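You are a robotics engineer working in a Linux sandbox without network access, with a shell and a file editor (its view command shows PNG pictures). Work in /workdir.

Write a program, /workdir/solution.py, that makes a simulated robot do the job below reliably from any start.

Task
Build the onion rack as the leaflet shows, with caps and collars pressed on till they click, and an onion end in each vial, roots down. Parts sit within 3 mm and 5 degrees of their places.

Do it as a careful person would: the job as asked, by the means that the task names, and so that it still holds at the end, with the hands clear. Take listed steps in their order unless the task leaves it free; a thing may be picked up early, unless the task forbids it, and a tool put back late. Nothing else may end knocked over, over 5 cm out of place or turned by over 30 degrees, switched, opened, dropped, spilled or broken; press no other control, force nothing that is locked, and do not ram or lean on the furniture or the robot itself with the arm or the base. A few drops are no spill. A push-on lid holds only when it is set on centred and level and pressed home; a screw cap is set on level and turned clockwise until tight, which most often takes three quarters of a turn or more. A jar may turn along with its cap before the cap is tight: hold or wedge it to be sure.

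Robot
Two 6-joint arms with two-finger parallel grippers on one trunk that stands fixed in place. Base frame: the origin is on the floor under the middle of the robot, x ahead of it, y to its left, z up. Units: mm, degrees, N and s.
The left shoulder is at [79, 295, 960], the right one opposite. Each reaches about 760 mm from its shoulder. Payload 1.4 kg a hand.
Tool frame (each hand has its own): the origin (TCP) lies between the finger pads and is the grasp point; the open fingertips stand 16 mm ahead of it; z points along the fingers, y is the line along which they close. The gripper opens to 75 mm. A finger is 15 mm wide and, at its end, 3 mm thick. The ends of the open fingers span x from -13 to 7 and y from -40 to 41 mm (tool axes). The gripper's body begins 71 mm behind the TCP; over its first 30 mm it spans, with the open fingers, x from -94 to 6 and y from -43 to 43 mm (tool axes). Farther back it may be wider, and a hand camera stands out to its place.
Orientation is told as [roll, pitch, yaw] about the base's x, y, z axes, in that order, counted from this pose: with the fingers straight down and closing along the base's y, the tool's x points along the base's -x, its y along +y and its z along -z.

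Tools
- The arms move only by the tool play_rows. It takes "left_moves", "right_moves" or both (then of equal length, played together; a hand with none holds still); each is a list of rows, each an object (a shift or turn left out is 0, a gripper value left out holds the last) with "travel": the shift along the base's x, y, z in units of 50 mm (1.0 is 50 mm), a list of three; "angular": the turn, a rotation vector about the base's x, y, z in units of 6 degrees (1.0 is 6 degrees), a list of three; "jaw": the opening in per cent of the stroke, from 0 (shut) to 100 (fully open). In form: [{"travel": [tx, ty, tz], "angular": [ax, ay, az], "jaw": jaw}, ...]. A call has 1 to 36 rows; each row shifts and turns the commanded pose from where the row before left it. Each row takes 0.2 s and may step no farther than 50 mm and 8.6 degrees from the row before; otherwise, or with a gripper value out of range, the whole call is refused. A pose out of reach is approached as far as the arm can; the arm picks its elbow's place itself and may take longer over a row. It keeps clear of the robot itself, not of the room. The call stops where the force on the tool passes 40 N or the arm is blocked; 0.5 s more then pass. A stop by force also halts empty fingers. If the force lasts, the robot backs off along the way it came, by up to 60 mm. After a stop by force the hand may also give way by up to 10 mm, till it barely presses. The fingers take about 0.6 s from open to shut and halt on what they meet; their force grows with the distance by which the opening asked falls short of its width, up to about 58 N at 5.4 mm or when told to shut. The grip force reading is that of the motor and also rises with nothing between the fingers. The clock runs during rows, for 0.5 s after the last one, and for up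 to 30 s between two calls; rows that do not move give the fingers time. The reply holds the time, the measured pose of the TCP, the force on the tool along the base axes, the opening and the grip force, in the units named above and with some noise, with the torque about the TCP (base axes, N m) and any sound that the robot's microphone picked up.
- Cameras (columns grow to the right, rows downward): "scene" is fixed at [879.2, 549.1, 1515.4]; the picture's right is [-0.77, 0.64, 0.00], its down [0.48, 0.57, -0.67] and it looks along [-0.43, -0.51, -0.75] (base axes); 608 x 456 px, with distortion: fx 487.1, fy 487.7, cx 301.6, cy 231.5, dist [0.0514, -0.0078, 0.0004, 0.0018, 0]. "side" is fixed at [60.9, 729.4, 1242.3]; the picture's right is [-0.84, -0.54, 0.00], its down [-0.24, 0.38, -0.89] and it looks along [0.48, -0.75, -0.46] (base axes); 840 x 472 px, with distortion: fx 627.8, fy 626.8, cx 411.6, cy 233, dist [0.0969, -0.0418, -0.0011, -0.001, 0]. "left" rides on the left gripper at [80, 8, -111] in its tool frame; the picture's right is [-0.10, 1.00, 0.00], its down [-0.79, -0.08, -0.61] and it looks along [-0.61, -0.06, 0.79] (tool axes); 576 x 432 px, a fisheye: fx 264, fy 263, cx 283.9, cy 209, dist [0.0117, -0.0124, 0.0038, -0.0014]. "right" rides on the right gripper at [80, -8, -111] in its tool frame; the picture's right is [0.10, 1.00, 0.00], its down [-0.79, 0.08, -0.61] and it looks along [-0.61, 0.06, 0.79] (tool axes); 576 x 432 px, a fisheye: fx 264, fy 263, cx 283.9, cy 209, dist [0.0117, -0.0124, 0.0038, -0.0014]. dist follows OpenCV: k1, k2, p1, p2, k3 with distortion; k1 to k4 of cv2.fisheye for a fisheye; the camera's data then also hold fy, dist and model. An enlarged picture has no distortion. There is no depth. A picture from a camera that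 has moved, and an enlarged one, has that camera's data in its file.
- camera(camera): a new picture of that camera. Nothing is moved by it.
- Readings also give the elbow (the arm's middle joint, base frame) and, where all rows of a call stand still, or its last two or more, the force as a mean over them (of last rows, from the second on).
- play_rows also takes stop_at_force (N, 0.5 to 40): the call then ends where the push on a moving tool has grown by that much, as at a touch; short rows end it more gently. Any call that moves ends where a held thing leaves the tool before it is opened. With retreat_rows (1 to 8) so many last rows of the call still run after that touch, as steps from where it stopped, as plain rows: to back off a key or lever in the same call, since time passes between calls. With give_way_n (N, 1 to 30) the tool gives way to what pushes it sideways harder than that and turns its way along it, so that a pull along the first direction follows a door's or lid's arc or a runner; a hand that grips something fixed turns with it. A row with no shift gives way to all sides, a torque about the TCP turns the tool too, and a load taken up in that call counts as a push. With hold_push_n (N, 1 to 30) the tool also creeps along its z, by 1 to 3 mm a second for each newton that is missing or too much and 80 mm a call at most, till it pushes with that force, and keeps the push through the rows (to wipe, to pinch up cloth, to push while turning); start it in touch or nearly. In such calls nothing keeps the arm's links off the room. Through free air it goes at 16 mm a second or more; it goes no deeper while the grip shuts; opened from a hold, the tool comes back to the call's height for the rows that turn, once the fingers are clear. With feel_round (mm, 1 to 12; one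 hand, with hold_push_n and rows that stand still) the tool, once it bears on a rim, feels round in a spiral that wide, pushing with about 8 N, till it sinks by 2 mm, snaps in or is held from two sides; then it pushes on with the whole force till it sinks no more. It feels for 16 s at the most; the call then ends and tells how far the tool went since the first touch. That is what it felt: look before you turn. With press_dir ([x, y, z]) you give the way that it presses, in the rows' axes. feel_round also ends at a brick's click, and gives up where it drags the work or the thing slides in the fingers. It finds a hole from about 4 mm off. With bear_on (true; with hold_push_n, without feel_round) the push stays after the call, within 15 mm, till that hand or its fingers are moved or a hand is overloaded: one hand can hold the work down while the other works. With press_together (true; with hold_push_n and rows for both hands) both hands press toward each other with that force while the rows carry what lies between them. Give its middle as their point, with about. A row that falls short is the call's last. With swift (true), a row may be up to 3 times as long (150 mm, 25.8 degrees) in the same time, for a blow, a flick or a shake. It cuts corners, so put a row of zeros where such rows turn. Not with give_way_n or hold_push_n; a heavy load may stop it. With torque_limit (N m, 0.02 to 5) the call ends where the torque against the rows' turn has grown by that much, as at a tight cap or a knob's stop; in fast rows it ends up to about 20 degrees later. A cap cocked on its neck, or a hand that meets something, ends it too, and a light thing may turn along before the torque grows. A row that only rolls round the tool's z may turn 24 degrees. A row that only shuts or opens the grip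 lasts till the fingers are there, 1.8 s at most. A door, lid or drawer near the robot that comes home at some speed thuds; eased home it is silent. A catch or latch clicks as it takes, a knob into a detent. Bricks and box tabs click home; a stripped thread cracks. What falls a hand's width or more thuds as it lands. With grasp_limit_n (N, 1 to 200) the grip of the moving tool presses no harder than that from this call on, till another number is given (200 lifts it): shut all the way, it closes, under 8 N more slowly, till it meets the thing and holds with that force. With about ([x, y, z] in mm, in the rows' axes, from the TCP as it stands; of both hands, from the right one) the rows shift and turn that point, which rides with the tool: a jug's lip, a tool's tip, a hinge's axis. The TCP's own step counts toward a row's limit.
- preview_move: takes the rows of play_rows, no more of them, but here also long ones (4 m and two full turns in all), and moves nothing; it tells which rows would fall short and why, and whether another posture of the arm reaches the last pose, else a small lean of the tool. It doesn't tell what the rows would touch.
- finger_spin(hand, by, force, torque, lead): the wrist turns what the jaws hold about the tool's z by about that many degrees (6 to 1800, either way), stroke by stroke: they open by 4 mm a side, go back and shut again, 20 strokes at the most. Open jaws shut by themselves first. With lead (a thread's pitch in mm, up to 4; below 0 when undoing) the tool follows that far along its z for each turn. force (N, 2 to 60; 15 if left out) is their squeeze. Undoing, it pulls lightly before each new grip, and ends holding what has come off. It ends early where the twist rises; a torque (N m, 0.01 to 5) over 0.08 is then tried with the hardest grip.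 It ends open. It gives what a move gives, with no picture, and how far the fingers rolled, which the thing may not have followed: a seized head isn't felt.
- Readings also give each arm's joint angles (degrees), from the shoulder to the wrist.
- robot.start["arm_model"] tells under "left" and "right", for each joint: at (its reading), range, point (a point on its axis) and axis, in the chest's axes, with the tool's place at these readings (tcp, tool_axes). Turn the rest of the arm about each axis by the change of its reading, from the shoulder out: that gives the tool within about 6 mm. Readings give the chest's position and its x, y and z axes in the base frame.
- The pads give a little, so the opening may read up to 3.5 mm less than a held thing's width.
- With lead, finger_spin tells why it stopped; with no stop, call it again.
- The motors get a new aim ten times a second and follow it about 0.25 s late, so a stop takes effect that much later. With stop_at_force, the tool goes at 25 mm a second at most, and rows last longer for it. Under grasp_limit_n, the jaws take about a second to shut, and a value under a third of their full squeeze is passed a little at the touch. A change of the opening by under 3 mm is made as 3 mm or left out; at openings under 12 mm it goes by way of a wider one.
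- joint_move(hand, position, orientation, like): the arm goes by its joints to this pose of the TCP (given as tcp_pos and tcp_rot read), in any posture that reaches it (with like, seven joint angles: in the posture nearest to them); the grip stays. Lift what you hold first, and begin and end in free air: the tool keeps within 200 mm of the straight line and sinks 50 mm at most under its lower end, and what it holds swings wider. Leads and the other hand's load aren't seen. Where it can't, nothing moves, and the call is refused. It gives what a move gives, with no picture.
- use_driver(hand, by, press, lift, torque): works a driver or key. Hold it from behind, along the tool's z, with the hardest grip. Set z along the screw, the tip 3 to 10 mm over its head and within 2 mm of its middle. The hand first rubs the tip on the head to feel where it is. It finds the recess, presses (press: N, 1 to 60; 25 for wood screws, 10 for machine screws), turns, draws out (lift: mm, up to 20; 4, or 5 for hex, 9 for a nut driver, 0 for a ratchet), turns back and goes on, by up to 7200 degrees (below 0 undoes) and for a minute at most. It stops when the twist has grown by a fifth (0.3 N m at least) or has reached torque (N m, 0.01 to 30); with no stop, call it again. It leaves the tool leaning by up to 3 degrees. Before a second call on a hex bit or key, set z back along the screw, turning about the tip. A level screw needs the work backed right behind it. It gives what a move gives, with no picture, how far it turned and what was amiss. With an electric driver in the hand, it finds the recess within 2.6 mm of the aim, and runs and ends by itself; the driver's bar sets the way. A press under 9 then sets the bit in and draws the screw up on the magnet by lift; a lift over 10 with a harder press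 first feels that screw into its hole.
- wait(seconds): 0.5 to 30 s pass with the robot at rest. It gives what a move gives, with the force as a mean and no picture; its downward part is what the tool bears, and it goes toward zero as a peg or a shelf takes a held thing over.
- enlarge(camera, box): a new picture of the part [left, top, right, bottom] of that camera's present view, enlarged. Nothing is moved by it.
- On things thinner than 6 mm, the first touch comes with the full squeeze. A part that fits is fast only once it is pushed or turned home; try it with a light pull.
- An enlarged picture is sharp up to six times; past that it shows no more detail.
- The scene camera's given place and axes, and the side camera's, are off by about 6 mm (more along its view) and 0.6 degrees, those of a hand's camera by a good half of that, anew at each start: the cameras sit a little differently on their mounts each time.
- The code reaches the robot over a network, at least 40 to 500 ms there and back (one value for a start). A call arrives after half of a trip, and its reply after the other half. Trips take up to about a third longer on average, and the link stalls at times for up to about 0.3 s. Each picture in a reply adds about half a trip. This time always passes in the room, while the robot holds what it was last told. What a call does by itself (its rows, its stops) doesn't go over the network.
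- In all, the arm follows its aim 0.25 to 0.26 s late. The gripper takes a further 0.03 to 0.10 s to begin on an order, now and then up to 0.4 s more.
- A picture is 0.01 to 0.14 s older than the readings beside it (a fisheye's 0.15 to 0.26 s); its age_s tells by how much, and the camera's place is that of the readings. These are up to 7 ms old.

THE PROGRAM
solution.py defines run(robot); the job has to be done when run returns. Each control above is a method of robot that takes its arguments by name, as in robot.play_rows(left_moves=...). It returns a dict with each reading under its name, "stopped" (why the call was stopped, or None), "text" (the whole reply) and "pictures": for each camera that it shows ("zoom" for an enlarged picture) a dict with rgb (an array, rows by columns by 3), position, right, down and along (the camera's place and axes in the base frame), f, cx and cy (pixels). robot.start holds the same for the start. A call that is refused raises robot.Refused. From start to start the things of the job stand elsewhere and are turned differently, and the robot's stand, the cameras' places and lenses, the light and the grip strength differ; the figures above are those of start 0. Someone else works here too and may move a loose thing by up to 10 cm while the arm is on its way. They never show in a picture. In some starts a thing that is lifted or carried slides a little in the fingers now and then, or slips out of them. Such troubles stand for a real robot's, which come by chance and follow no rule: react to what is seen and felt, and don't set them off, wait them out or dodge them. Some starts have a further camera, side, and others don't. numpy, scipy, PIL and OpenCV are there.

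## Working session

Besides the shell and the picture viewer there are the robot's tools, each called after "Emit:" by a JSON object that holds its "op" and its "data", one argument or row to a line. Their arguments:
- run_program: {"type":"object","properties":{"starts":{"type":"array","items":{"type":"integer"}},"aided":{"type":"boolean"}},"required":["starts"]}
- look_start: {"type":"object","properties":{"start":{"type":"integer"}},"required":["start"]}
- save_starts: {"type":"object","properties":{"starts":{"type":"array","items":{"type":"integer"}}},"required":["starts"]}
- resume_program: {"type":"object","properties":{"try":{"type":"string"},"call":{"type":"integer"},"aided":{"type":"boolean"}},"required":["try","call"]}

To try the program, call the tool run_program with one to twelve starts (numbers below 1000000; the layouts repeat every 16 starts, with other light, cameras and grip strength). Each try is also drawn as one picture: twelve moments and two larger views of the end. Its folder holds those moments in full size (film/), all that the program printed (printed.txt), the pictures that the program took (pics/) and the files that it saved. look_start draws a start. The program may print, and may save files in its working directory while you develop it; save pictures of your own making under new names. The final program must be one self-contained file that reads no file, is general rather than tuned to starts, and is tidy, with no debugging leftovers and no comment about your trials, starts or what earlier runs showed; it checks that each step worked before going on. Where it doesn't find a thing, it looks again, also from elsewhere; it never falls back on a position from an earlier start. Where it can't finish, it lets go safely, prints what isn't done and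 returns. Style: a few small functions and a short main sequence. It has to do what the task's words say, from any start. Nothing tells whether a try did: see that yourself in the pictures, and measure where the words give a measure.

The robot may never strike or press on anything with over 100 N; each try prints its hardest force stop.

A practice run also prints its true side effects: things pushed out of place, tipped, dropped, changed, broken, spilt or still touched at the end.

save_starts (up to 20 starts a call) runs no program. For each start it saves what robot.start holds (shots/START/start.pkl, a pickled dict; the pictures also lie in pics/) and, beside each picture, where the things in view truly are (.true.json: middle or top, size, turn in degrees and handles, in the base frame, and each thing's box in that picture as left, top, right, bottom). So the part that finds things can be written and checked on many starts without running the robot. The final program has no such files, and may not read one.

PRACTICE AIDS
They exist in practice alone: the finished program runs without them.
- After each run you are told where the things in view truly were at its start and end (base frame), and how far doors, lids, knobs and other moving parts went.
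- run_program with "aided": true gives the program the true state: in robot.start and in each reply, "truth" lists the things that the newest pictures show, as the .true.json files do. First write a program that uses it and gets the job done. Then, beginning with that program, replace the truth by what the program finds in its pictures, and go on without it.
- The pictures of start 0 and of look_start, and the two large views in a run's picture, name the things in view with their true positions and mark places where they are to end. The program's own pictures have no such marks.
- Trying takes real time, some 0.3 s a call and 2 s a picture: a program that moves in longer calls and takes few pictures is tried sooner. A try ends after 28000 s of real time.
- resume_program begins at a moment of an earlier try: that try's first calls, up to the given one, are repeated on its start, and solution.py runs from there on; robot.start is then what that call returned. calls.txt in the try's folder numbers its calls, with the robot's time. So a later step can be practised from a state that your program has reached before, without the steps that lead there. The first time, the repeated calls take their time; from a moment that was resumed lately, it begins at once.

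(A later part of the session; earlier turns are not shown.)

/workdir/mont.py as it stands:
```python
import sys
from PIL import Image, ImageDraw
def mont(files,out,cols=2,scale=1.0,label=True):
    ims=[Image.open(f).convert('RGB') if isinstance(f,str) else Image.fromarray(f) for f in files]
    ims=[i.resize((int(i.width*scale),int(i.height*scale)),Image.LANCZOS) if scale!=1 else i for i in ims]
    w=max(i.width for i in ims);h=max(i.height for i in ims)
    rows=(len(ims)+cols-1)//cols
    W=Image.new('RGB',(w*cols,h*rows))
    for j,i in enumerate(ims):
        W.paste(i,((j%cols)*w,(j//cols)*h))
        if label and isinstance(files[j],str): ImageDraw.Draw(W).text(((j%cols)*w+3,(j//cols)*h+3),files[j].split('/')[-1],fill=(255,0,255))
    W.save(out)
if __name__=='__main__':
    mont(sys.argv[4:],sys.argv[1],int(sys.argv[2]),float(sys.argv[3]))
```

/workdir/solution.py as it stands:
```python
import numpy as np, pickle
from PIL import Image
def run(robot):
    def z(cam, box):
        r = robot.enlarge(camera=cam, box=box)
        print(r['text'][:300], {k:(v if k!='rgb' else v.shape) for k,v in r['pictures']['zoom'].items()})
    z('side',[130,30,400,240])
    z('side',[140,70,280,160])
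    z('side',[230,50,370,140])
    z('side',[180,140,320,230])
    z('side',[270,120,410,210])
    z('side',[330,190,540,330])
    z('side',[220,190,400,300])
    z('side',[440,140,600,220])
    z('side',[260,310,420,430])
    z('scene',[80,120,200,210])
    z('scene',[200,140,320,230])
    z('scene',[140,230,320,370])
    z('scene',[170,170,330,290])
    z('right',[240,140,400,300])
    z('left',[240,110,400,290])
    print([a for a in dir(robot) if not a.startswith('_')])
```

View /workdir/pics/a.png

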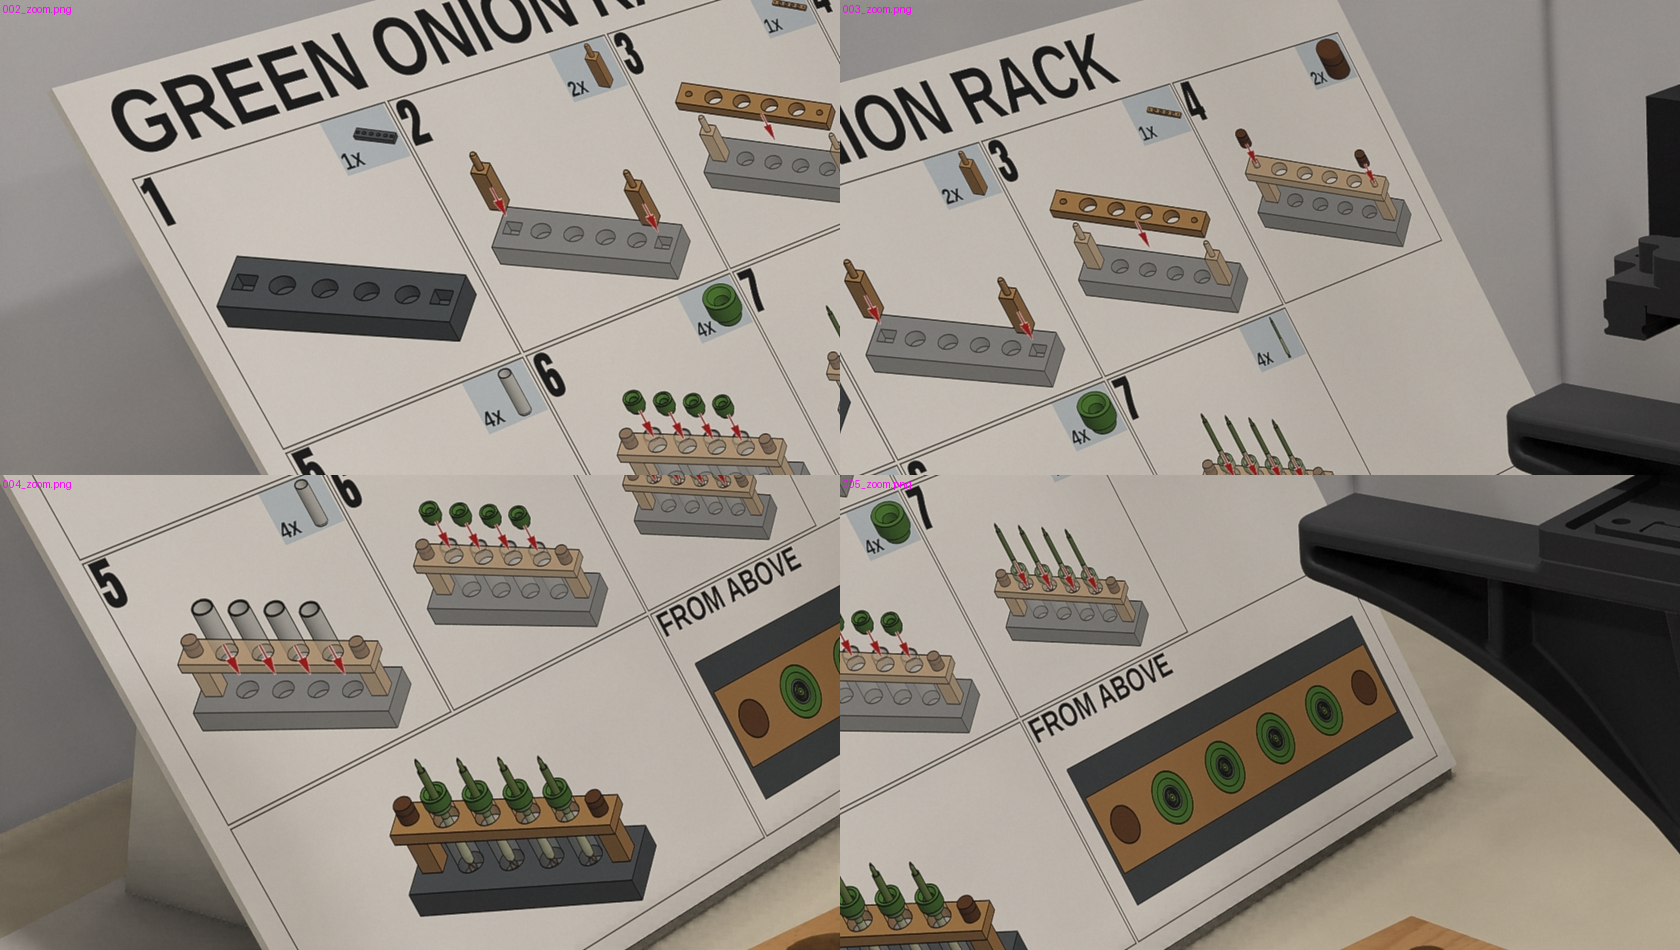

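View /workdir/pics/b.png

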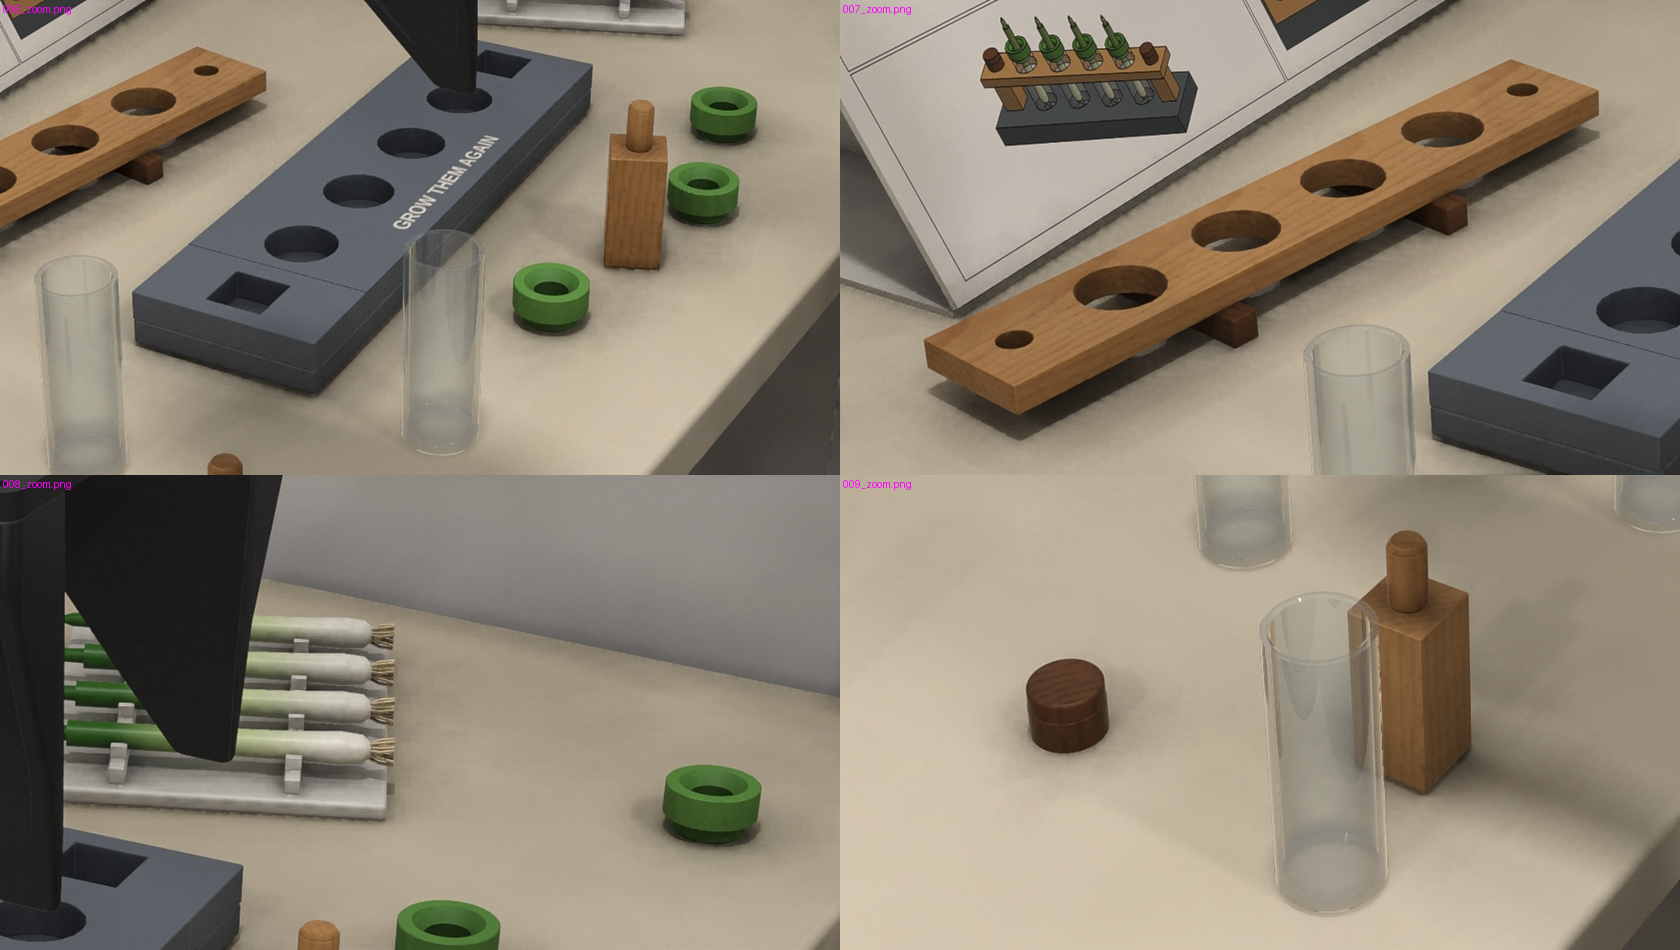

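View /workdir/pics/c.png

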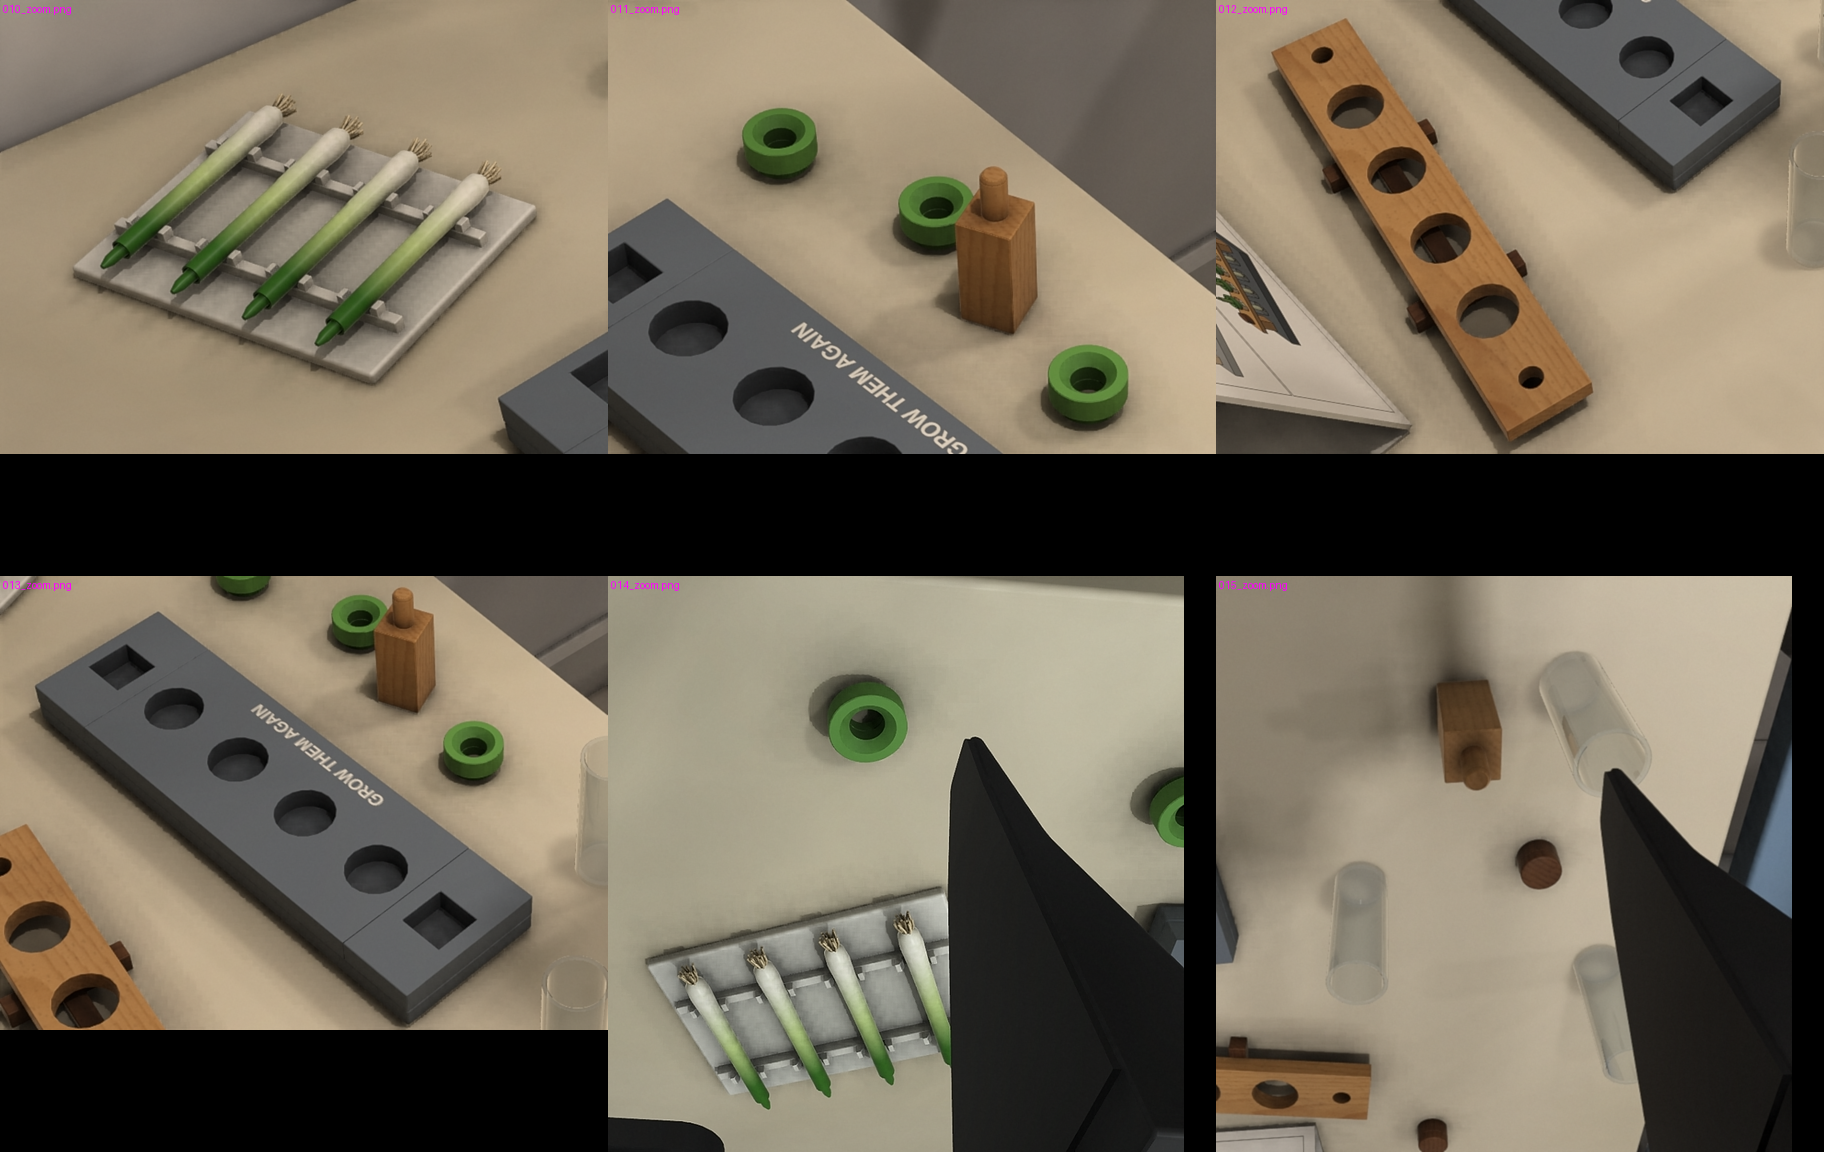

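```bash
cd /workdir; mkdir -p dev; cat > dev/kin.py <<'E'
import numpy as np
from scipy.spatial.transform import Rotation as Rot
DOWN = np.diag([-1.0, 1.0, -1.0])
def rotv(v): return Rot.from_rotvec(v).as_matrix()
def logr(R): return Rot.from_matrix(R).as_rotvec()
def pose(R, p):
    T = np.eye(4); T[:3,:3] = R; T[:3,3] = p; return T
def read_pose(r, side):
    return pose(Rot.from_euler('xyz', r[side+'_tcp_rot'], degrees=True).as_matrix() @ DOWN, r[side+'_tcp_pos'])
def tool_rot(heading, pitch, roll=0):
    return Rot.from_euler('z', heading, degrees=True).as_matrix() @ Rot.from_euler('y', -pitch, degrees=True).as_matrix() @ DOWN @ Rot.from_euler('z', roll, degrees=True).as_matrix()
J = [0,1,3,4,5,6]
class Kin:
    def __init__(s, start, side):
        m = start['arm_model'][side]
        c = np.array(start['chest position'])
        s.at = np.radians(np.array(m['at'])[J]); s.lim = np.radians(np.array(m['range'])[J])
        s.pt = np.array(m['point'])[J] + c; s.ax = np.array(m['axis'])[J]
        s.ax /= np.linalg.norm(s.ax, axis=1)[:,None]
        u,_,vt = np.linalg.svd(np.array(m['tool_axes']).T)
        s.T0 = pose(u@vt, np.array(m['tcp']) + c)
    def fk(s, q, full=False):
        T = np.eye(4); pts=[]; axs=[]
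        for i in range(6):
            pts.append(T[:3,:3]@s.pt[i]+T[:3,3]); axs.append(T[:3,:3]@s.ax[i])
            R = rotv(s.ax[i]*(q[i]-s.at[i]))
            T = T @ pose(R, s.pt[i]-R@s.pt[i])
        T = T @ s.T0
        return (T, np.array(pts), np.array(axs)) if full else T
    def ik(s, T, q=None):
        q = s.at.copy() if q is None else q.copy()
        for it in range(60):
            F,pts,axs = s.fk(q,True)
            e = np.r_[T[:3,3]-F[:3,3], 200*logr(T[:3,:3]@F[:3,:3].T)]
            if np.linalg.norm(e)<0.05: break
            Jm = np.vstack([np.cross(axs,F[:3,3]-pts).T, 200*axs.T])
            dq = np.linalg.solve(Jm.T@Jm+100*np.eye(6), Jm.T@e)
            q = np.clip(q+dq*min(1,0.4/np.abs(dq).max()), s.lim[:,0], s.lim[:,1])
        return q, np.linalg.norm(e)
def rows_to(A, B, step=40, turn=7, jaw=None, hold=0):
    d = B[:3,3]-A[:3,3]; w = np.degrees(logr(B[:3,:3]@A[:3,:3].T))
    n = max(1, int(np.ceil(max(np.linalg.norm(d)/step, np.linalg.norm(w)/turn))))
    row = {'travel': (d/n/50).tolist(), 'angular': (w/n/6).tolist()}
    if jaw is not None: row['jaw']=jaw
    return [dict(row) for _ in range(n)] + [{'travel':[0,0,0]} for _ in range(hold)]
E
cat > dev/exp1.py <<'E'
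import time, pickle, os
def run(robot):
    print(os.getcwd())
    log=[]
    def call(name, **kw):
        t=time.time(); r=getattr(robot,name)(**kw); r['_t']=time.time()-t
        return r
    r=robot.start
    K=Kin(r,'left'); 
    cmd=read_pose(r,'left')
    B=pose(tool_rot(-20,10),[400,150,950])
    r=call('play_rows',left_moves=rows_to(cmd,B)); print(r['text'], r['_t'], r.keys(), r['pictures'].keys())
    def show(r,B):
        T=read_pose(r,'left'); q=np.radians(np.array(r['left_joint angles'])[J]); F=K.fk(q)
        print('err',np.round(T[:3,3]-B[:3,3],1),np.round(np.degrees(logr(T[:3,:3]@B[:3,:3].T)),1),'fk',np.round(F[:3,3]-T[:3,3],1),np.round(np.degrees(logr(F[:3,:3]@T[:3,:3].T)),2),'F',r['left_ft_force'],r['clock'],round(r['_t'],2),r['stopped'])
    show(r,B)
    for i in range(3):
        r=call('play_rows',left_moves=[{'travel':[0,0,0]}]); show(r,B)
    r=call('wait',seconds=2); show(r,B)
    for ax in range(3):
        for d in [1,1,1,1,1,1,-1,-1,-1,-1,-1,-1,-1,-1,5,5,-8]:
            v=np.zeros(3); v[ax]=d
            B[:3,3]+=v
            r=call('play_rows',left_moves=[{'travel':(v/50).tolist()}]); print(v,np.round(r['left_tcp_pos'],1),end=' '); show(r,B)
    r=call('camera',camera='left'); print(r['text'],r['_t'])
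    r=call('preview_move',left_moves=[{'travel':[8,0,0]}]); print(r['text'],r['_t'])
E
cat dev/kin.py dev/exp1.py > solution.py
```

```text
(no output)
```

Emit:
{"op": "run_program", "data": {
  "starts": [0]
}}

```text
start 0: the program ran to its end; ended at 50 s after 58 calls; force stops 0; side effects: none; picture: runs/003_start0/film.png
truly, at the start (base frame, mm): slate base middle [530.0, -42.0, 754.0], turned -85.0 degrees; square post middle [412.0, 254.0, 780.0], turned -178.0 degrees; square post middle [413.0, -72.0, 780.0], turned -63.0 degrees; vial rail middle [686.0, 40.0, 758.0], turned -96.0 degrees; growing vial middle [402.0, 308.0, 784.0], turned -152.0 degrees; green onion end middle [566.0, -311.0, 759.0], turned -66.0 degrees; growing vial middle [415.0, 102.0, 784.0], turned -112.0 degrees; green onion end middle [583.0, -347.0, 759.0], turned -66.0 degrees; growing vial middle [594.0, 347.0, 784.0], turned -93.0 degrees; green onion end middle [599.0, -383.0, 759.0], turned -66.0 degrees; growing vial middle [523.0, 196.0, 784.0], turned 36.0 degrees; green onion end middle [616.0, -420.0, 759.0], turned -66.0 degrees; post cap middle [508.0, 300.0, 749.0], turned -124.0 degrees; post cap middle [772.0, 238.0, 749.0], turned -21.0 degrees; vial collar middle [419.0, -3.0, 749.0], turned -123.0 degrees; vial collar middle [429.0, -215.0, 749.0], turned -176.0 degrees
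truly, at the end (base frame, mm): slate base middle [530.0, -42.0, 754.0], turned -85.0 degrees; square post middle [412.0, 254.0, 780.0], turned -178.0 degrees; square post middle [413.0, -72.0, 780.0], turned -63.0 degrees; vial rail middle [686.0, 40.0, 758.0], turned -96.0 degrees; growing vial middle [402.0, 308.0, 784.0], turned -152.0 degrees; green onion end middle [566.0, -311.0, 759.0], turned -66.0 degrees; growing vial middle [415.0, 102.0, 784.0], turned -112.0 degrees; green onion end middle [583.0, -347.0, 759.0], turned -66.0 degrees; growing vial middle [594.0, 347.0, 784.0], turned -93.0 degrees; green onion end middle [599.0, -383.0, 759.0], turned -66.0 degrees; growing vial middle [523.0, 196.0, 784.0], turned 36.0 degrees; green onion end middle [616.0, -420.0, 759.0], turned -66.0 degrees; post cap middle [508.0, 300.0, 749.0], turned -124.0 degrees; post cap middle [772.0, 238.0, 749.0], turned -21.0 degrees; vial collar middle [419.0, -3.0, 749.0], turned -123.0 degrees; vial collar middle [429.0, -215.0, 749.0], turned -176.0 degrees
None
[0. 0. 1.] [398.6 152.3 947.7] err [-1.4  2.3 -4.3] [-0.1  0.7 -0.1] fk [0.3 0.2 0.1] [ 0.05 -0.01  0.06] F [-1.9, 2.1, -1.8] 36.8 0.63 None
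[0. 0. 1.] [398.8 151.9 948.6] err [-1.2  1.9 -4.4] [-0.1  0.7 -0.1] fk [0.1 0.6 0.1] [ 0.05 -0.01  0.06] F [-6.7, 2.3, -3.6] 37.7 0.84 None
[0. 0. 1.] [399.1 151.2 950.5] err [-0.9  1.2 -3.5] [-0.1  0.6 -0.2] fk [ 0.   0.5 -0.6] [0.09 0.08 0.06] F [-4.6, 2.4, -3.4] 38.5 0.58 None
[0. 0. 1.] [399.6 150.7 951.3] err [-0.4  0.7 -3.7] [-0.2  0.4 -0.2] fk [ 0.5 -0.1  0.5] [-0.   -0.1  -0.04] F [-3.5, 1.6, -2.3] 39.3 0.55 None
[0. 0. 1.] [399.7 150.7 952.4] err [-0.3  0.7 -3.6] [-0.2  0.4 -0.2] fk [0.  0.  0.3] [ 0.04 -0.01 -0.04] F [-1.9, 1.7, -2.0] 40.2 0.51 None
[ 0.  0. -1.] [399.7 150.7 952.4] err [-0.3  0.7 -2.6] [-0.2  0.4 -0.2] fk [ 0.4 -0.1  0.3] [-0.   -0.1  -0.04] F [-0.3, 0.9, -0.9] 41.0 0.5 None
[ 0.  0. -1.] [399.7 150.7 952.4] err [-0.3  0.7 -1.6] [-0.2  0.4 -0.2] fk [ 0.4 -0.1  0.3] [-0.   -0.1  -0.04] F [0.1, 0.0, -1.3] 41.8 0.53 None
[ 0.  0. -1.] [399.7 150.6 952.4] err [-0.3  0.6 -0.6] [-0.2  0.4 -0.2] fk [ 0.4 -0.   0.3] [-0.   -0.1  -0.04] F [-0.4, 0.9, -0.7] 42.7 0.79 None
[ 0.  0. -1.] [400.1 150.3 952.3] err [0.1 0.3 0.3] [-0.2  0.2 -0.2] fk [0.4 0.1 0.4] [ 0.02 -0.   -0.04] F [2.3, 0.1, 1.7] 43.5 0.56 None
[ 0.  0. -1.] [400.  150.2 952.4] err [0.  0.2 1.4] [-0.2  0.2 -0.2] fk [0.5 0.1 0.3] [0.01 0.   0.06] F [3.3, -0.2, 1.2] 44.3 0.55 None
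[ 0.  0. -1.] [400.5 149.9 951.2] err [ 0.5 -0.1  1.2] [-0.3  0.1 -0.2] fk [0.8 0.2 0.1] [-0.02 -0.09 -0.04] F [6.3, -2.4, 2.9] 45.3 0.62 None
[ 0.  0. -1.] [399.9 150.3 949.9] err [-0.1  0.3  0.9] [-0.2  0.3 -0.2] fk [0.5 0.1 0.1] [-0.01 -0.1  -0.04] F [2.8, -0.4, 1.7] 46.1 0.55 None
[ 0.  0. -1.] [400.2 150.2 949.2] err [0.2 0.2 1.2] [-0.2  0.2 -0.2] fk [ 0.2  0.2 -0.1] [ 0.02 -0.   -0.04] F [2.4, -0.6, 0.8] 47.0 0.56 None
[0. 0. 5.] [398.4 150.8 949.4] err [-1.6  0.8 -3.6] [ 0.   0.6 -0.1] fk [0.  0.4 0.2] [-0.06  0.02  0.04] F [-2.1, 1.9, -1.6] 47.8 0.82 None
[0. 0. 5.] [398.8 150.3 954. ] err [-1.2  0.3 -4. ] [-0.1  0.5 -0.2] fk [0.5 0.5 0.4] [ 0.03 -0.    0.06] F [-1.8, 1.3, -2.5] 48.6 0.62 None
[ 0.  0. -8.] [401.1 149.6 951.8] err [ 1.1 -0.4  1.8] [-0.3  0.  -0.2] fk [ 0.1  0.4 -0. ] [-0.    0.01  0.06] F [3.0, -1.4, 2.4] 49.5 0.65 None
taken 0.9619917869567871
left hand would fall short: row 1 (row 1: joint 4 at its end (1 is at the shoulder); short by 287.0 mm and 0.0 degrees; no clear posture reaches the last pose from here) 0.24068403244018555
```

```bash
cd /workdir; d=$(ls -d runs/* | tail -1); cat $d/printed.txt; ls $d/pics | wc -l
```

```text
/workdir/runs/003_start0
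clock: 1.4
left_tcp_pos: [395.1, 153.7, 952.0]
left_tcp_rot: [-0.4, -9.6, -19.4]
left_ft_force: [-7.6, 3.0, -2.8]
left_torque: [-0.07, 0.02, 0.07]
left_finger_gap: 75.1
left_grip_force: 0.0
left_joint angles: [23.2, 21.5, 0.0, 84.3, 64.5, 90.3, 3.8]
left_elbow: [167.0, 254.0, 1205.9]
right_tcp_pos: [287.3, -427.8, 962.5]
right_tcp_rot: [-0.2, 0.4, -0.3]
right_ft_force: [-0.5, -0.4, -0.1]
right_torque: [0.02, -0.02, 0.0]
right_finger_gap: 75.1
right_grip_force: 0.2
right_joint angles: [-25.1, 6.5, 0.0, 101.8, 72.0, 90.4, -24.8]
right_elbow: [105.0, -320.9, 1222.0]
left joints allow a turn about the tool's z of: [120.0, -120.0]
chest position: [0.3, 0.1, 960.0]
chest axes: [[1.0, 0.0, 0.0], [0.0, 1.0, 0.0], [0.0, 0.0, 1.0]] 0.8891043663024902 dict_keys(['stopped', 'text', 'clock', 'left_tcp_pos', 'left_tcp_rot', 'left_ft_force', 'left_torque', 'left_finger_gap', 'left_grip_force', 'left_joint angles', 'left_elbow', 'right_tcp_pos', 'right_tcp_rot', 'right_ft_force', 'right_torque', 'right_finger_gap', 'right_grip_force', 'right_joint angles', 'right_elbow', "left joints allow a turn about the tool's z of", 'chest position', 'chest axes', 'pictures', '_t']) dict_keys([])
err [-4.9  3.7  2. ] [-0.2  0.5  0.5] fk [0.9 0.3 0.4] [ 0.02 -0.1   0.07] F [-7.6, 3.0, -2.8] 1.4 0.89 None
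err [-5.   3.6  2.1] [-0.2  0.5  0.6] fk [0.9 0.1 0.3] [-0.09 -0.06  0.05] F [-5.1, 3.7, -0.8] 2.3 0.55 None
err [-4.9  3.5  2.1] [-0.2  0.5  0.6] fk [ 0.6 -0.1  0.3] [ 0.   -0.1  -0.03] F [-4.4, 1.7, -1.7] 3.1 0.56 None
err [-4.9  3.4  2.2] [-0.3  0.4  0.6] fk [ 0.6 -0.   0.2] [ 0.03 -0.   -0.03] F [-4.1, 2.1, -0.9] 4.0 0.62 None
err [-4.8  3.3  2.2] [-0.3  0.4  0.5] fk [0.5 0.1 0.2] [ 0.03 -0.    0.07] F [-4.6, 2.9, -1.5] 6.7 1.61 None
[1. 0. 0.] [397.3 152.5 951.9] err [-3.7  2.5  1.9] [-0.3  0.3  0.5] fk [-0.   0.2 -0.2] [0.07 0.09 0.07] F [-4.8, 2.9, -1.6] 7.5 0.91 None
[1. 0. 0.] [399.  151.6 951.6] err [-3.   1.6  1.6] [-0.3  0.3  0.5] fk [ 0.3  0.2 -0.2] [ 0.03 -0.    0.07] F [-4.9, 2.3, -1.2] 8.3 0.61 None
[1. 0. 0.] [400.4 151.  951.8] err [-2.6  1.   1.8] [-0.4  0.1  0.5] fk [0.5 0.2 0.1] [ 0.03 -0.   -0.03] F [-5.0, 2.5, -1.5] 9.2 0.58 None
[1. 0. 0.] [401.1 150.9 951.9] err [-2.9  0.9  1.9] [-0.4  0.1  0.5] fk [ 0.2  0.2 -0.1] [ 0.03 -0.   -0.03] F [-4.5, 3.1, -2.6] 10.0 0.58 None
[1. 0. 0.] [401.9 150.3 951.3] err [-3.1  0.3  1.3] [-0.4  0.1  0.5] fk [ 0.5  0.3 -0.1] [ 0.03 -0.   -0.03] F [-8.8, 4.8, -3.8] 10.9 0.6 None
[1. 0. 0.] [403.1 150.2 951.6] err [-2.9  0.2  1.6] [-0.4  0.   0.4] fk [ 0.5 -0.1 -0.3] [ 0.04 -0.01 -0.03] F [-5.1, 1.8, -2.7] 11.7 0.56 None
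[-1.  0.  0.] [403.1 150.1 951.7] err [-1.9  0.1  1.7] [-0.4  0.   0.4] fk [0.6 0.  0.2] [ 0.   -0.1  -0.03] F [-0.1, 0.3, 1.5] 12.5 0.81 None
[-1.  0.  0.] [403.  149.9 951.6] err [-1.  -0.1  1.6] [-0.4  0.   0.4] fk [ 0.6  0.2 -0.3] [ 0.04 -0.01 -0.03] F [-1.9, 1.4, 0.2] 13.4 0.58 None
[-1.  0.  0.] [403.  149.9 951.6] err [ 0.  -0.1  1.6] [-0.4  0.   0.3] fk [0.7 0.2 0.3] [ 0.   -0.1   0.07] F [0.7, -0.9, 1.5] 14.2 0.55 None
[-1.  0.  0.] [402.8 150.  951.5] err [0.8 0.  1.5] [-0.4  0.   0.3] fk [ 0.5  0.3 -0. ] [ 0.04 -0.01  0.07] F [2.2, -0.3, 2.2] 15.1 0.55 None
[-1.  0.  0.] [402.5 149.9 950.7] err [ 1.5 -0.1  0.7] [-0.4  0.1  0.3] fk [0.4 0.6 0.4] [ 0.05 -0.01  0.07] F [2.8, -0.4, 2.0] 15.9 0.57 None
[-1.  0.  0.] [400.8 150.7 949.1] err [ 0.8  0.7 -0.9] [-0.2  0.5  0.3] fk [ 0.2 -0.1 -0.2] [ 0.07 -0.02 -0.03] F [3.1, -1.3, 1.0] 16.7 0.57 None
[-1.  0.  0.] [398.9 150.3 947.3] err [-0.1  0.3 -2.7] [-0.   0.8  0.2] fk [ 0.6  0.2 -0.2] [-0.    0.01 -0.05] F [5.6, -1.6, 2.6] 17.6 0.79 None
[-1.  0.  0.] [397.9 150.9 947.5] err [-0.1  0.9 -2.5] [-0.   0.9  0.2] fk [ 0.4  0.1 -0.4] [ 0.    0.   -0.05] F [5.2, -1.3, 1.9] 18.4 0.53 None
[5. 0. 0.] [398.8 150.8 947.8] err [-4.2  0.8 -2.2] [-0.   0.8  0.2] fk [ 0.3 -0.1 -0. ] [-0.    0.01 -0.05] F [-3.6, 3.0, -2.5] 19.2 0.56 None
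[5. 0. 0.] [405.5 149.2 952. ] err [-2.5 -0.8  2. ] [-0.5 -0.2  0.2] fk [ 0.2  0.2 -0.4] [ 0.1   0.08 -0.03] F [-7.8, 2.9, -3.0] 20.1 0.63 None
[-8.  0.  0.] [401.3 149.7 947.8] err [ 1.3 -0.3 -2.2] [-0.1  0.5  0. ] fk [ 0.2  0.  -0.3] [0.03 0.1  0.05] F [5.0, -2.2, 1.3] 20.9 0.6 None
[0. 1. 0.] [400.2 150.1 947.2] err [ 0.2 -0.9 -2.8] [-0.1  0.7  0. ] fk [ 0.1  0.1 -0.4] [0.05 0.09 0.05] F [4.5, -1.8, 1.3] 21.7 0.58 None
[0. 1. 0.] [400.6 151.  946.9] err [ 0.6 -1.  -3.1] [-0.   0.8  0.1] fk [ 0.2  0.5 -0.1] [ 0.03 -0.01  0.06] F [3.5, -2.3, 0.2] 22.6 0.84 None
[0. 1. 0.] [400.5 151.1 947. ] err [ 0.5 -1.9 -3. ] [-0.   0.8  0.1] fk [ 0.3  0.4 -0.2] [ 0.03 -0.01  0.06] F [4.0, -1.6, 0.9] 23.4 0.57 None
[0. 1. 0.] [399.9 151.9 946.7] err [-0.1 -2.1 -3.3] [-0.   0.8  0.1] fk [ 0.5 -0.2  0.4] [ 0.   -0.1  -0.04] F [4.6, -3.1, 1.0] 24.2 0.58 None
[0. 1. 0.] [399.5 152.5 947.4] err [-0.5 -2.5 -2.6] [-0.1  0.7  0.1] fk [0.4 0.2 0.1] [ 0.05 -0.01 -0.04] F [4.6, -3.6, 1.3] 25.1 0.64 None
[0. 1. 0.] [398.6 153.1 947.2] err [-1.4 -2.9 -2.8] [-0.   0.8  0.1] fk [ 0.5 -0.   0. ] [ 0.06 -0.02 -0.04] F [4.6, -2.6, 1.8] 25.9 0.55 None
[ 0. -1.  0.] [398.5 153.  947.2] err [-1.5 -2.  -2.8] [-0.   0.8  0.1] fk [0.6 0.1 0. ] [ 0.06 -0.02 -0.04] F [3.1, -1.2, 0.4] 26.8 0.57 None
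[ 0. -1.  0.] [398.3 152.6 947.2] err [-1.7 -1.4 -2.8] [-0.   0.8  0. ] fk [ 0.6 -0.1  0. ] [ 0.06 -0.02 -0.04] F [3.3, -2.0, 1.1] 27.6 0.84 None
[ 0. -1.  0.] [398.5 151.8 946.9] err [-1.5 -1.2 -3.1] [-0.   0.8 -0.1] fk [ 0.5 -0.1  0.3] [ 0.   -0.1   0.06] F [1.7, 0.2, -0.5] 28.4 0.61 None
[ 0. -1.  0.] [398.5 151.9 946.9] err [-1.5 -0.1 -3.1] [-0.   0.8 -0.1] fk [ 0.5 -0.2  0.3] [ 0.   -0.1   0.06] F [2.0, 0.3, -0.1] 29.3 0.62 None
[ 0. -1.  0.] [398.3 151.4 947. ] err [-1.7  0.4 -3. ] [-0.1  0.7 -0.2] fk [ 0.4 -0.3  0.2] [ 0.04 -0.01  0.06] F [0.7, -0.4, -0.4] 30.1 0.59 None
[ 0. -1.  0.] [398.4 150.9 947.1] err [-1.6  0.9 -2.9] [-0.   0.8 -0.2] fk [0.3 0.2 0.1] [ 0.   -0.1   0.06] F [-1.0, 1.1, -0.6] 30.9 0.57 None
[ 0. -1.  0.] [398.4 150.9 947.1] err [-1.6  1.9 -2.9] [-0.1  0.7 -0.2] fk [0.3 0.2 0.1] [ 0.04 -0.01  0.06] F [-1.2, 0.4, -0.9] 31.8 0.59 None
[ 0. -1.  0.] [398.1 150.2 947.1] err [-1.9  2.2 -2.9] [-0.1  0.7 -0.2] fk [0.3 0.2 0.1] [ 0.02 -0.    0.06] F [-2.6, 2.3, -2.0] 32.6 0.86 None
[0. 5. 0.] [399.2 152.  947.4] err [-0.8 -1.  -2.6] [-0.1  0.7  0. ] fk [ 0.1  0.3 -0.2] [ 0.04 -0.01  0.06] F [3.2, -1.8, 0.3] 33.5 0.6 None
[0. 5. 0.] [399.1 155.2 946.5] err [-0.9 -2.8 -3.5] [ 0.1  0.7 -0. ] fk [ 0.1  0.3 -0.4] [0.06 0.09 0.05] F [4.3, -3.6, 0.3] 34.3 0.63 None
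[ 0. -8.  0.] [398.1 152.4 946.2] err [-1.9  2.4 -3.8] [0.1 0.7 0.1] fk [0.4 0.3 0.3] [-0.04  0.02 -0.06] F [-2.7, 1.3, -1.5] 35.1 0.62 None
[0. 0. 1.] [398.5 152.2 946.7] err [-1.5  2.2 -4.3] [-0.1  0.7 -0.1] fk [0.4 0.3 0.3] [ 0.05 -0.01  0.06] F [-2.2, 1.5, -2.1] 36.0 0.59 None
[0. 0. 1.] [398.6 152.3 947.7] err [-1.4  2.3 -4.3] [-0.1  0.7 -0.1] fk [0.3 0.2 0.1] [ 0.05 -0.01  0.06] F [-1.9, 2.1, -1.8] 36.8 0.63 None
[0. 0. 1.] [398.8 151.9 948.6] err [-1.2  1.9 -4.4] [-0.1  0.7 -0.1] fk [0.1 0.6 0.1] [ 0.05 -0.01  0.06] F [-6.7, 2.3, -3.6] 37.7 0.84 None
[0. 0. 1.] [399.1 151.2 950.5] err [-0.9  1.2 -3.5] [-0.1  0.6 -0.2] fk [ 0.   0.5 -0.6] [0.09 0.08 0.06] F [-4.6, 2.4, -3.4] 38.5 0.58 None
[0. 0. 1.] [399.6 150.7 951.3] err [-0.4  0.7 -3.7] [-0.2  0.4 -0.2] fk [ 0.5 -0.1  0.5] [-0.   -0.1  -0.04] F [-3.5, 1.6, -2.3] 39.3 0.55 None
[0. 0. 1.] [399.7 150.7 952.4] err [-0.3  0.7 -3.6] [-0.2  0.4 -0.2] fk [0.  0.  0.3] [ 0.04 -0.01 -0.04] F [-1.9, 1.7, -2.0] 40.2 0.51 None
[ 0.  0. -1.] [399.7 150.7 952.4] err [-0.3  0.7 -2.6] [-0.2  0.4 -0.2] fk [ 0.4 -0.1  0.3] [-0.   -0.1  -0.04] F [-0.3, 0.9, -0.9] 41.0 0.5 None
[ 0.  0. -1.] [399.7 150.7 952.4] err [-0.3  0.7 -1.6] [-0.2  0.4 -0.2] fk [ 0.4 -0.1  0.3] [-0.   -0.1  -0.04] F [0.1, 0.0, -1.3] 41.8 0.53 None
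[ 0.  0. -1.] [399.7 150.6 952.4] err [-0.3  0.6 -0.6] [-0.2  0.4 -0.2] fk [ 0.4 -0.   0.3] [-0.   -0.1  -0.04] F [-0.4, 0.9, -0.7] 42.7 0.79 None
[ 0.  0. -1.] [400.1 150.3 952.3] err [0.1 0.3 0.3] [-0.2  0.2 -0.2] fk [0.4 0.1 0.4] [ 0.02 -0.   -0.04] F [2.3, 0.1, 1.7] 43.5 0.56 None
[ 0.  0. -1.] [400.  150.2 952.4] err [0.  0.2 1.4] [-0.2  0.2 -0.2] fk [0.5 0.1 0.3] [0.01 0.   0.06] F [3.3, -0.2, 1.2] 44.3 0.55 None
[ 0.  0. -1.] [400.5 149.9 951.2] err [ 0.5 -0.1  1.2] [-0.3  0.1 -0.2] fk [0.8 0.2 0.1] [-0.02 -0.09 -0.04] F [6.3, -2.4, 2.9] 45.3 0.62 None
[ 0.  0. -1.] [399.9 150.3 949.9] err [-0.1  0.3  0.9] [-0.2  0.3 -0.2] fk [0.5 0.1 0.1] [-0.01 -0.1  -0.04] F [2.8, -0.4, 1.7] 46.1 0.55 None
[ 0.  0. -1.] [400.2 150.2 949.2] err [0.2 0.2 1.2] [-0.2  0.2 -0.2] fk [ 0.2  0.2 -0.1] [ 0.02 -0.   -0.04] F [2.4, -0.6, 0.8] 47.0 0.56 None
[0. 0. 5.] [398.4 150.8 949.4] err [-1.6  0.8 -3.6] [ 0.   0.6 -0.1] fk [0.  0.4 0.2] [-0.06  0.02  0.04] F [-2.1, 1.9, -1.6] 47.8 0.82 None
[0. 0. 5.] [398.8 150.3 954. ] err [-1.2  0.3 -4. ] [-0.1  0.5 -0.2] fk [0.5 0.5 0.4] [ 0.03 -0.    0.06] F [-1.8, 1.3, -2.5] 48.6 0.62 None
[ 0.  0. -8.] [401.1 149.6 951.8] err [ 1.1 -0.4  1.8] [-0.3  0.  -0.2] fk [ 0.1  0.4 -0. ] [-0.    0.01  0.06] F [3.0, -1.4, 2.4] 49.5 0.65 None
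taken 0.9619917869567871
left hand would fall short: row 1 (row 1: joint 4 at its end (1 is at the shoulder); short by 287.0 mm and 0.0 degrees; no clear posture reaches the last pose from here) 0.24068403244018555
10
```

```bash
cd /workdir; df -h . | tail -1; cat > dev/logger.py <<'E'
import pickle as _pk, time as _tm
class Logged:
    """Development wrapper: keeps every call and reply (without pixels)."""
    def __init__(s, robot):
        s._r = robot; s.start = robot.start; s.Refused = robot.Refused; s.n = 0
        s._f = open('log.pkl', 'wb'); s._put('start', {}, robot.start)
    def _put(s, name, kw, r):
        r = dict(r); r['pictures'] = {c: {k: v for k, v in p.items() if k != 'rgb'} for c, p in r.get('pictures', {}).items()}
        _pk.dump((s.n, name, kw, r), s._f); s._f.flush()
    def note(s, **kw):
        _pk.dump((s.n, 'note', kw, {}), s._f); s._f.flush()
    def __getattr__(s, name):
        def call(**kw):
            s.n += 1
            r = getattr(s._r, name)(**kw); s._put(name, kw, r); return r
        return call
E
cat > dev/load.py <<'E'
import pickle, glob, os, numpy as np
from PIL import Image
def rundir(k):
    return sorted(glob.glob(f'/workdir/runs/{k}*'))[0] if isinstance(k,str) else sorted(glob.glob(f'/workdir/runs/{k:03d}_*'))[0]
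def load(k, pixels=True):
    d=rundir(k); out=[]
    with open(d+'/log.pkl','rb') as f:
        while True:
            try: n,name,kw,r=pickle.load(f)
            except EOFError: break
            if pixels:
                for c,p in r.get('pictures',{}).items():
                    p['file']=f'{d}/pics/{n:03d}_{c}.png'
                    if os.path.exists(p['file']): p['rgb']=np.array(Image.open(p['file']).convert('RGB'))
            out.append((n,name,kw,r))
    return out
E
cat > dev/exp2.py <<'E'
def run(robot):
    robot=Logged(robot); r=robot.start
    rng=np.random.default_rng(1)
    base=[t for t in r['truth'] if t['name']=='slate base'][0]
    c=np.array(base['centre'])+[0,0,14]
    for side,sg in (('left',1),('right',-1)):
        K=Kin(robot.start,side); cmd=read_pose(robot.start,side); home=cmd.copy()
        n=0
        while n<22:
            R=tool_rot(rng.uniform(-75,20)*sg, rng.uniform(-10,55), rng.uniform(-35,35))
            a=np.radians(rng.uniform(8,27)); b=rng.uniform(-0.45,0.45)
            d=R@np.array([-np.sin(a),b,np.cos(a)]); d/=np.linalg.norm(d)
            cam=c-d*rng.uniform(190,400)
            p=cam-R@np.array([80,8*sg,-111])
            B=pose(R,p)
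            if p[2]<880 or cam[2]<890 or p[2]>1050 or p[0]<300 or p[0]>620 or p[1]*sg<-90: continue
            q,e=K.ik(B)
            if e>0.5 or np.min(np.r_[q-K.lim[:,0],K.lim[:,1]-q])<0.1 or q[2]<0.6: continue
            n+=1
            r=robot.play_rows(**{side+'_moves':rows_to(cmd,B,hold=1)}); cmd=B
            if r['stopped']: print(r['text']); return
            robot.note(side=side,cmd=B)
            robot.camera(camera=side)
        robot.play_rows(**{side+'_moves':rows_to(cmd,home)})
E
cat dev/kin.py dev/logger.py dev/exp2.py > solution.py
```

```text
/dev/vda        252G  1.5G   80G   2% /
```

Emit:
{"op": "run_program", "data": {
  "starts": [0,4],
  "aided": true
}}

```text
start 0: the program ran to its end; ended at 111 s after 90 calls; force stops 0; side effects: none; picture: runs/004_start0/film.png
truly, at the start (base frame, mm): slate base middle [530.0, -42.0, 754.0], turned -85.0 degrees; square post middle [412.0, 254.0, 780.0], turned -178.0 degrees; square post middle [413.0, -72.0, 780.0], turned -63.0 degrees; vial rail middle [686.0, 40.0, 758.0], turned -96.0 degrees; growing vial middle [402.0, 308.0, 784.0], turned -152.0 degrees; green onion end middle [566.0, -311.0, 759.0], turned -66.0 degrees; growing vial middle [415.0, 102.0, 784.0], turned -112.0 degrees; green onion end middle [583.0, -347.0, 759.0], turned -66.0 degrees; growing vial middle [594.0, 347.0, 784.0], turned -93.0 degrees; green onion end middle [599.0, -383.0, 759.0], turned -66.0 degrees; growing vial middle [523.0, 196.0, 784.0], turned 36.0 degrees; green onion end middle [616.0, -420.0, 759.0], turned -66.0 degrees; post cap middle [508.0, 300.0, 749.0], turned -124.0 degrees; post cap middle [772.0, 238.0, 749.0], turned -21.0 degrees; vial collar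 middle [419.0, -3.0, 749.0], turned -123.0 degrees; vial collar middle [429.0, -215.0, 749.0], turned -176.0 degrees
truly, at the end (base frame, mm): slate base middle [530.0, -42.0, 754.0], turned -85.0 degrees; square post middle [412.0, 254.0, 780.0], turned -178.0 degrees; square post middle [413.0, -72.0, 780.0], turned -63.0 degrees; vial rail middle [686.0, 40.0, 758.0], turned -96.0 degrees; growing vial middle [402.0, 308.0, 784.0], turned -152.0 degrees; green onion end middle [566.0, -311.0, 759.0], turned -66.0 degrees; growing vial middle [415.0, 102.0, 784.0], turned -112.0 degrees; green onion end middle [583.0, -347.0, 759.0], turned -66.0 degrees; growing vial middle [594.0, 347.0, 784.0], turned -93.0 degrees; green onion end middle [599.0, -383.0, 759.0], turned -66.0 degrees; growing vial middle [523.0, 196.0, 784.0], turned 36.0 degrees; green onion end middle [616.0, -420.0, 759.0], turned -66.0 degrees; post cap middle [508.0, 300.0, 749.0], turned -124.0 degrees; post cap middle [772.0, 238.0, 749.0], turned -21.0 degrees; vial collar middle [419.0, -3.0, 749.0], turned -123.0 degrees; vial collar middle [429.0, -215.0, 749.0], turned -176.0 degrees

start 4: the program ran to its end; ended at 118 s after 90 calls; force stops 0; side effects: none; picture: runs/004_start4/film.png
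truly, at the start (base frame, mm): slate base middle [420.0, -120.0, 754.0], turned -88.0 degrees; square post middle [480.0, 180.0, 780.0], turned -178.0 degrees; square post middle [465.0, 245.0, 780.0], turned 133.0 degrees; vial rail middle [567.0, -195.0, 758.0], turned -80.0 degrees; growing vial middle [281.0, 253.0, 784.0], turned -83.0 degrees; green onion end middle [498.0, -406.0, 759.0], turned -82.0 degrees; growing vial middle [327.0, 195.0, 784.0], turned -31.0 degrees; green onion end middle [503.0, -446.0, 759.0], turned -82.0 degrees; growing vial middle [400.0, 200.0, 784.0], turned -60.0 degrees; green onion end middle [509.0, -485.0, 759.0], turned -82.0 degrees; growing vial middle [531.0, 29.0, 784.0], turned -163.0 degrees; green onion end middle [514.0, -525.0, 759.0], turned -82.0 degrees; post cap middle [501.0, 113.0, 749.0], turned 58.0 degrees; post cap middle [569.0, 177.0, 749.0], turned -16.0 degrees; vial collar middle [305.0, -256.0, 749.0], turned 63.0 degrees; vial collar middle [293.0, -347.0, 749.0], turned 12.0 degrees
truly, at the end (base frame, mm): slate base middle [420.0, -120.0, 754.0], turned -88.0 degrees; square post middle [480.0, 180.0, 780.0], turned -178.0 degrees; square post middle [465.0, 245.0, 780.0], turned 133.0 degrees; vial rail middle [567.0, -195.0, 758.0], turned -80.0 degrees; growing vial middle [281.0, 253.0, 784.0], turned -83.0 degrees; green onion end middle [498.0, -406.0, 759.0], turned -82.0 degrees; growing vial middle [327.0, 195.0, 784.0], turned -31.0 degrees; green onion end middle [503.0, -446.0, 759.0], turned -82.0 degrees; growing vial middle [400.0, 200.0, 784.0], turned -60.0 degrees; green onion end middle [509.0, -485.0, 759.0], turned -82.0 degrees; growing vial middle [531.0, 29.0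, 784.0], turned -163.0 degrees; green onion end middle [514.0, -525.0, 759.0], turned -82.0 degrees; post cap middle [501.0, 113.0, 749.0], turned 58.0 degrees; post cap middle [569.0, 177.0, 749.0], turned -16.0 degrees; vial collar middle [305.0, -256.0, 749.0], turned 63.0 degrees; vial collar middle [293.0, -347.0, 749.0], turned 12.0 degrees
```

```bash
cd /workdir; ls runs; d=runs/004_start0; python3 mont.py pics/a.png 4 0.8 $(ls $d/pics/0*_left.png | sed -n 2,9p) $(ls $d/pics/0*_right.png | sed -n 2,5p)
```

```text
002_start0
003_start0
004_start0
004_start4
```

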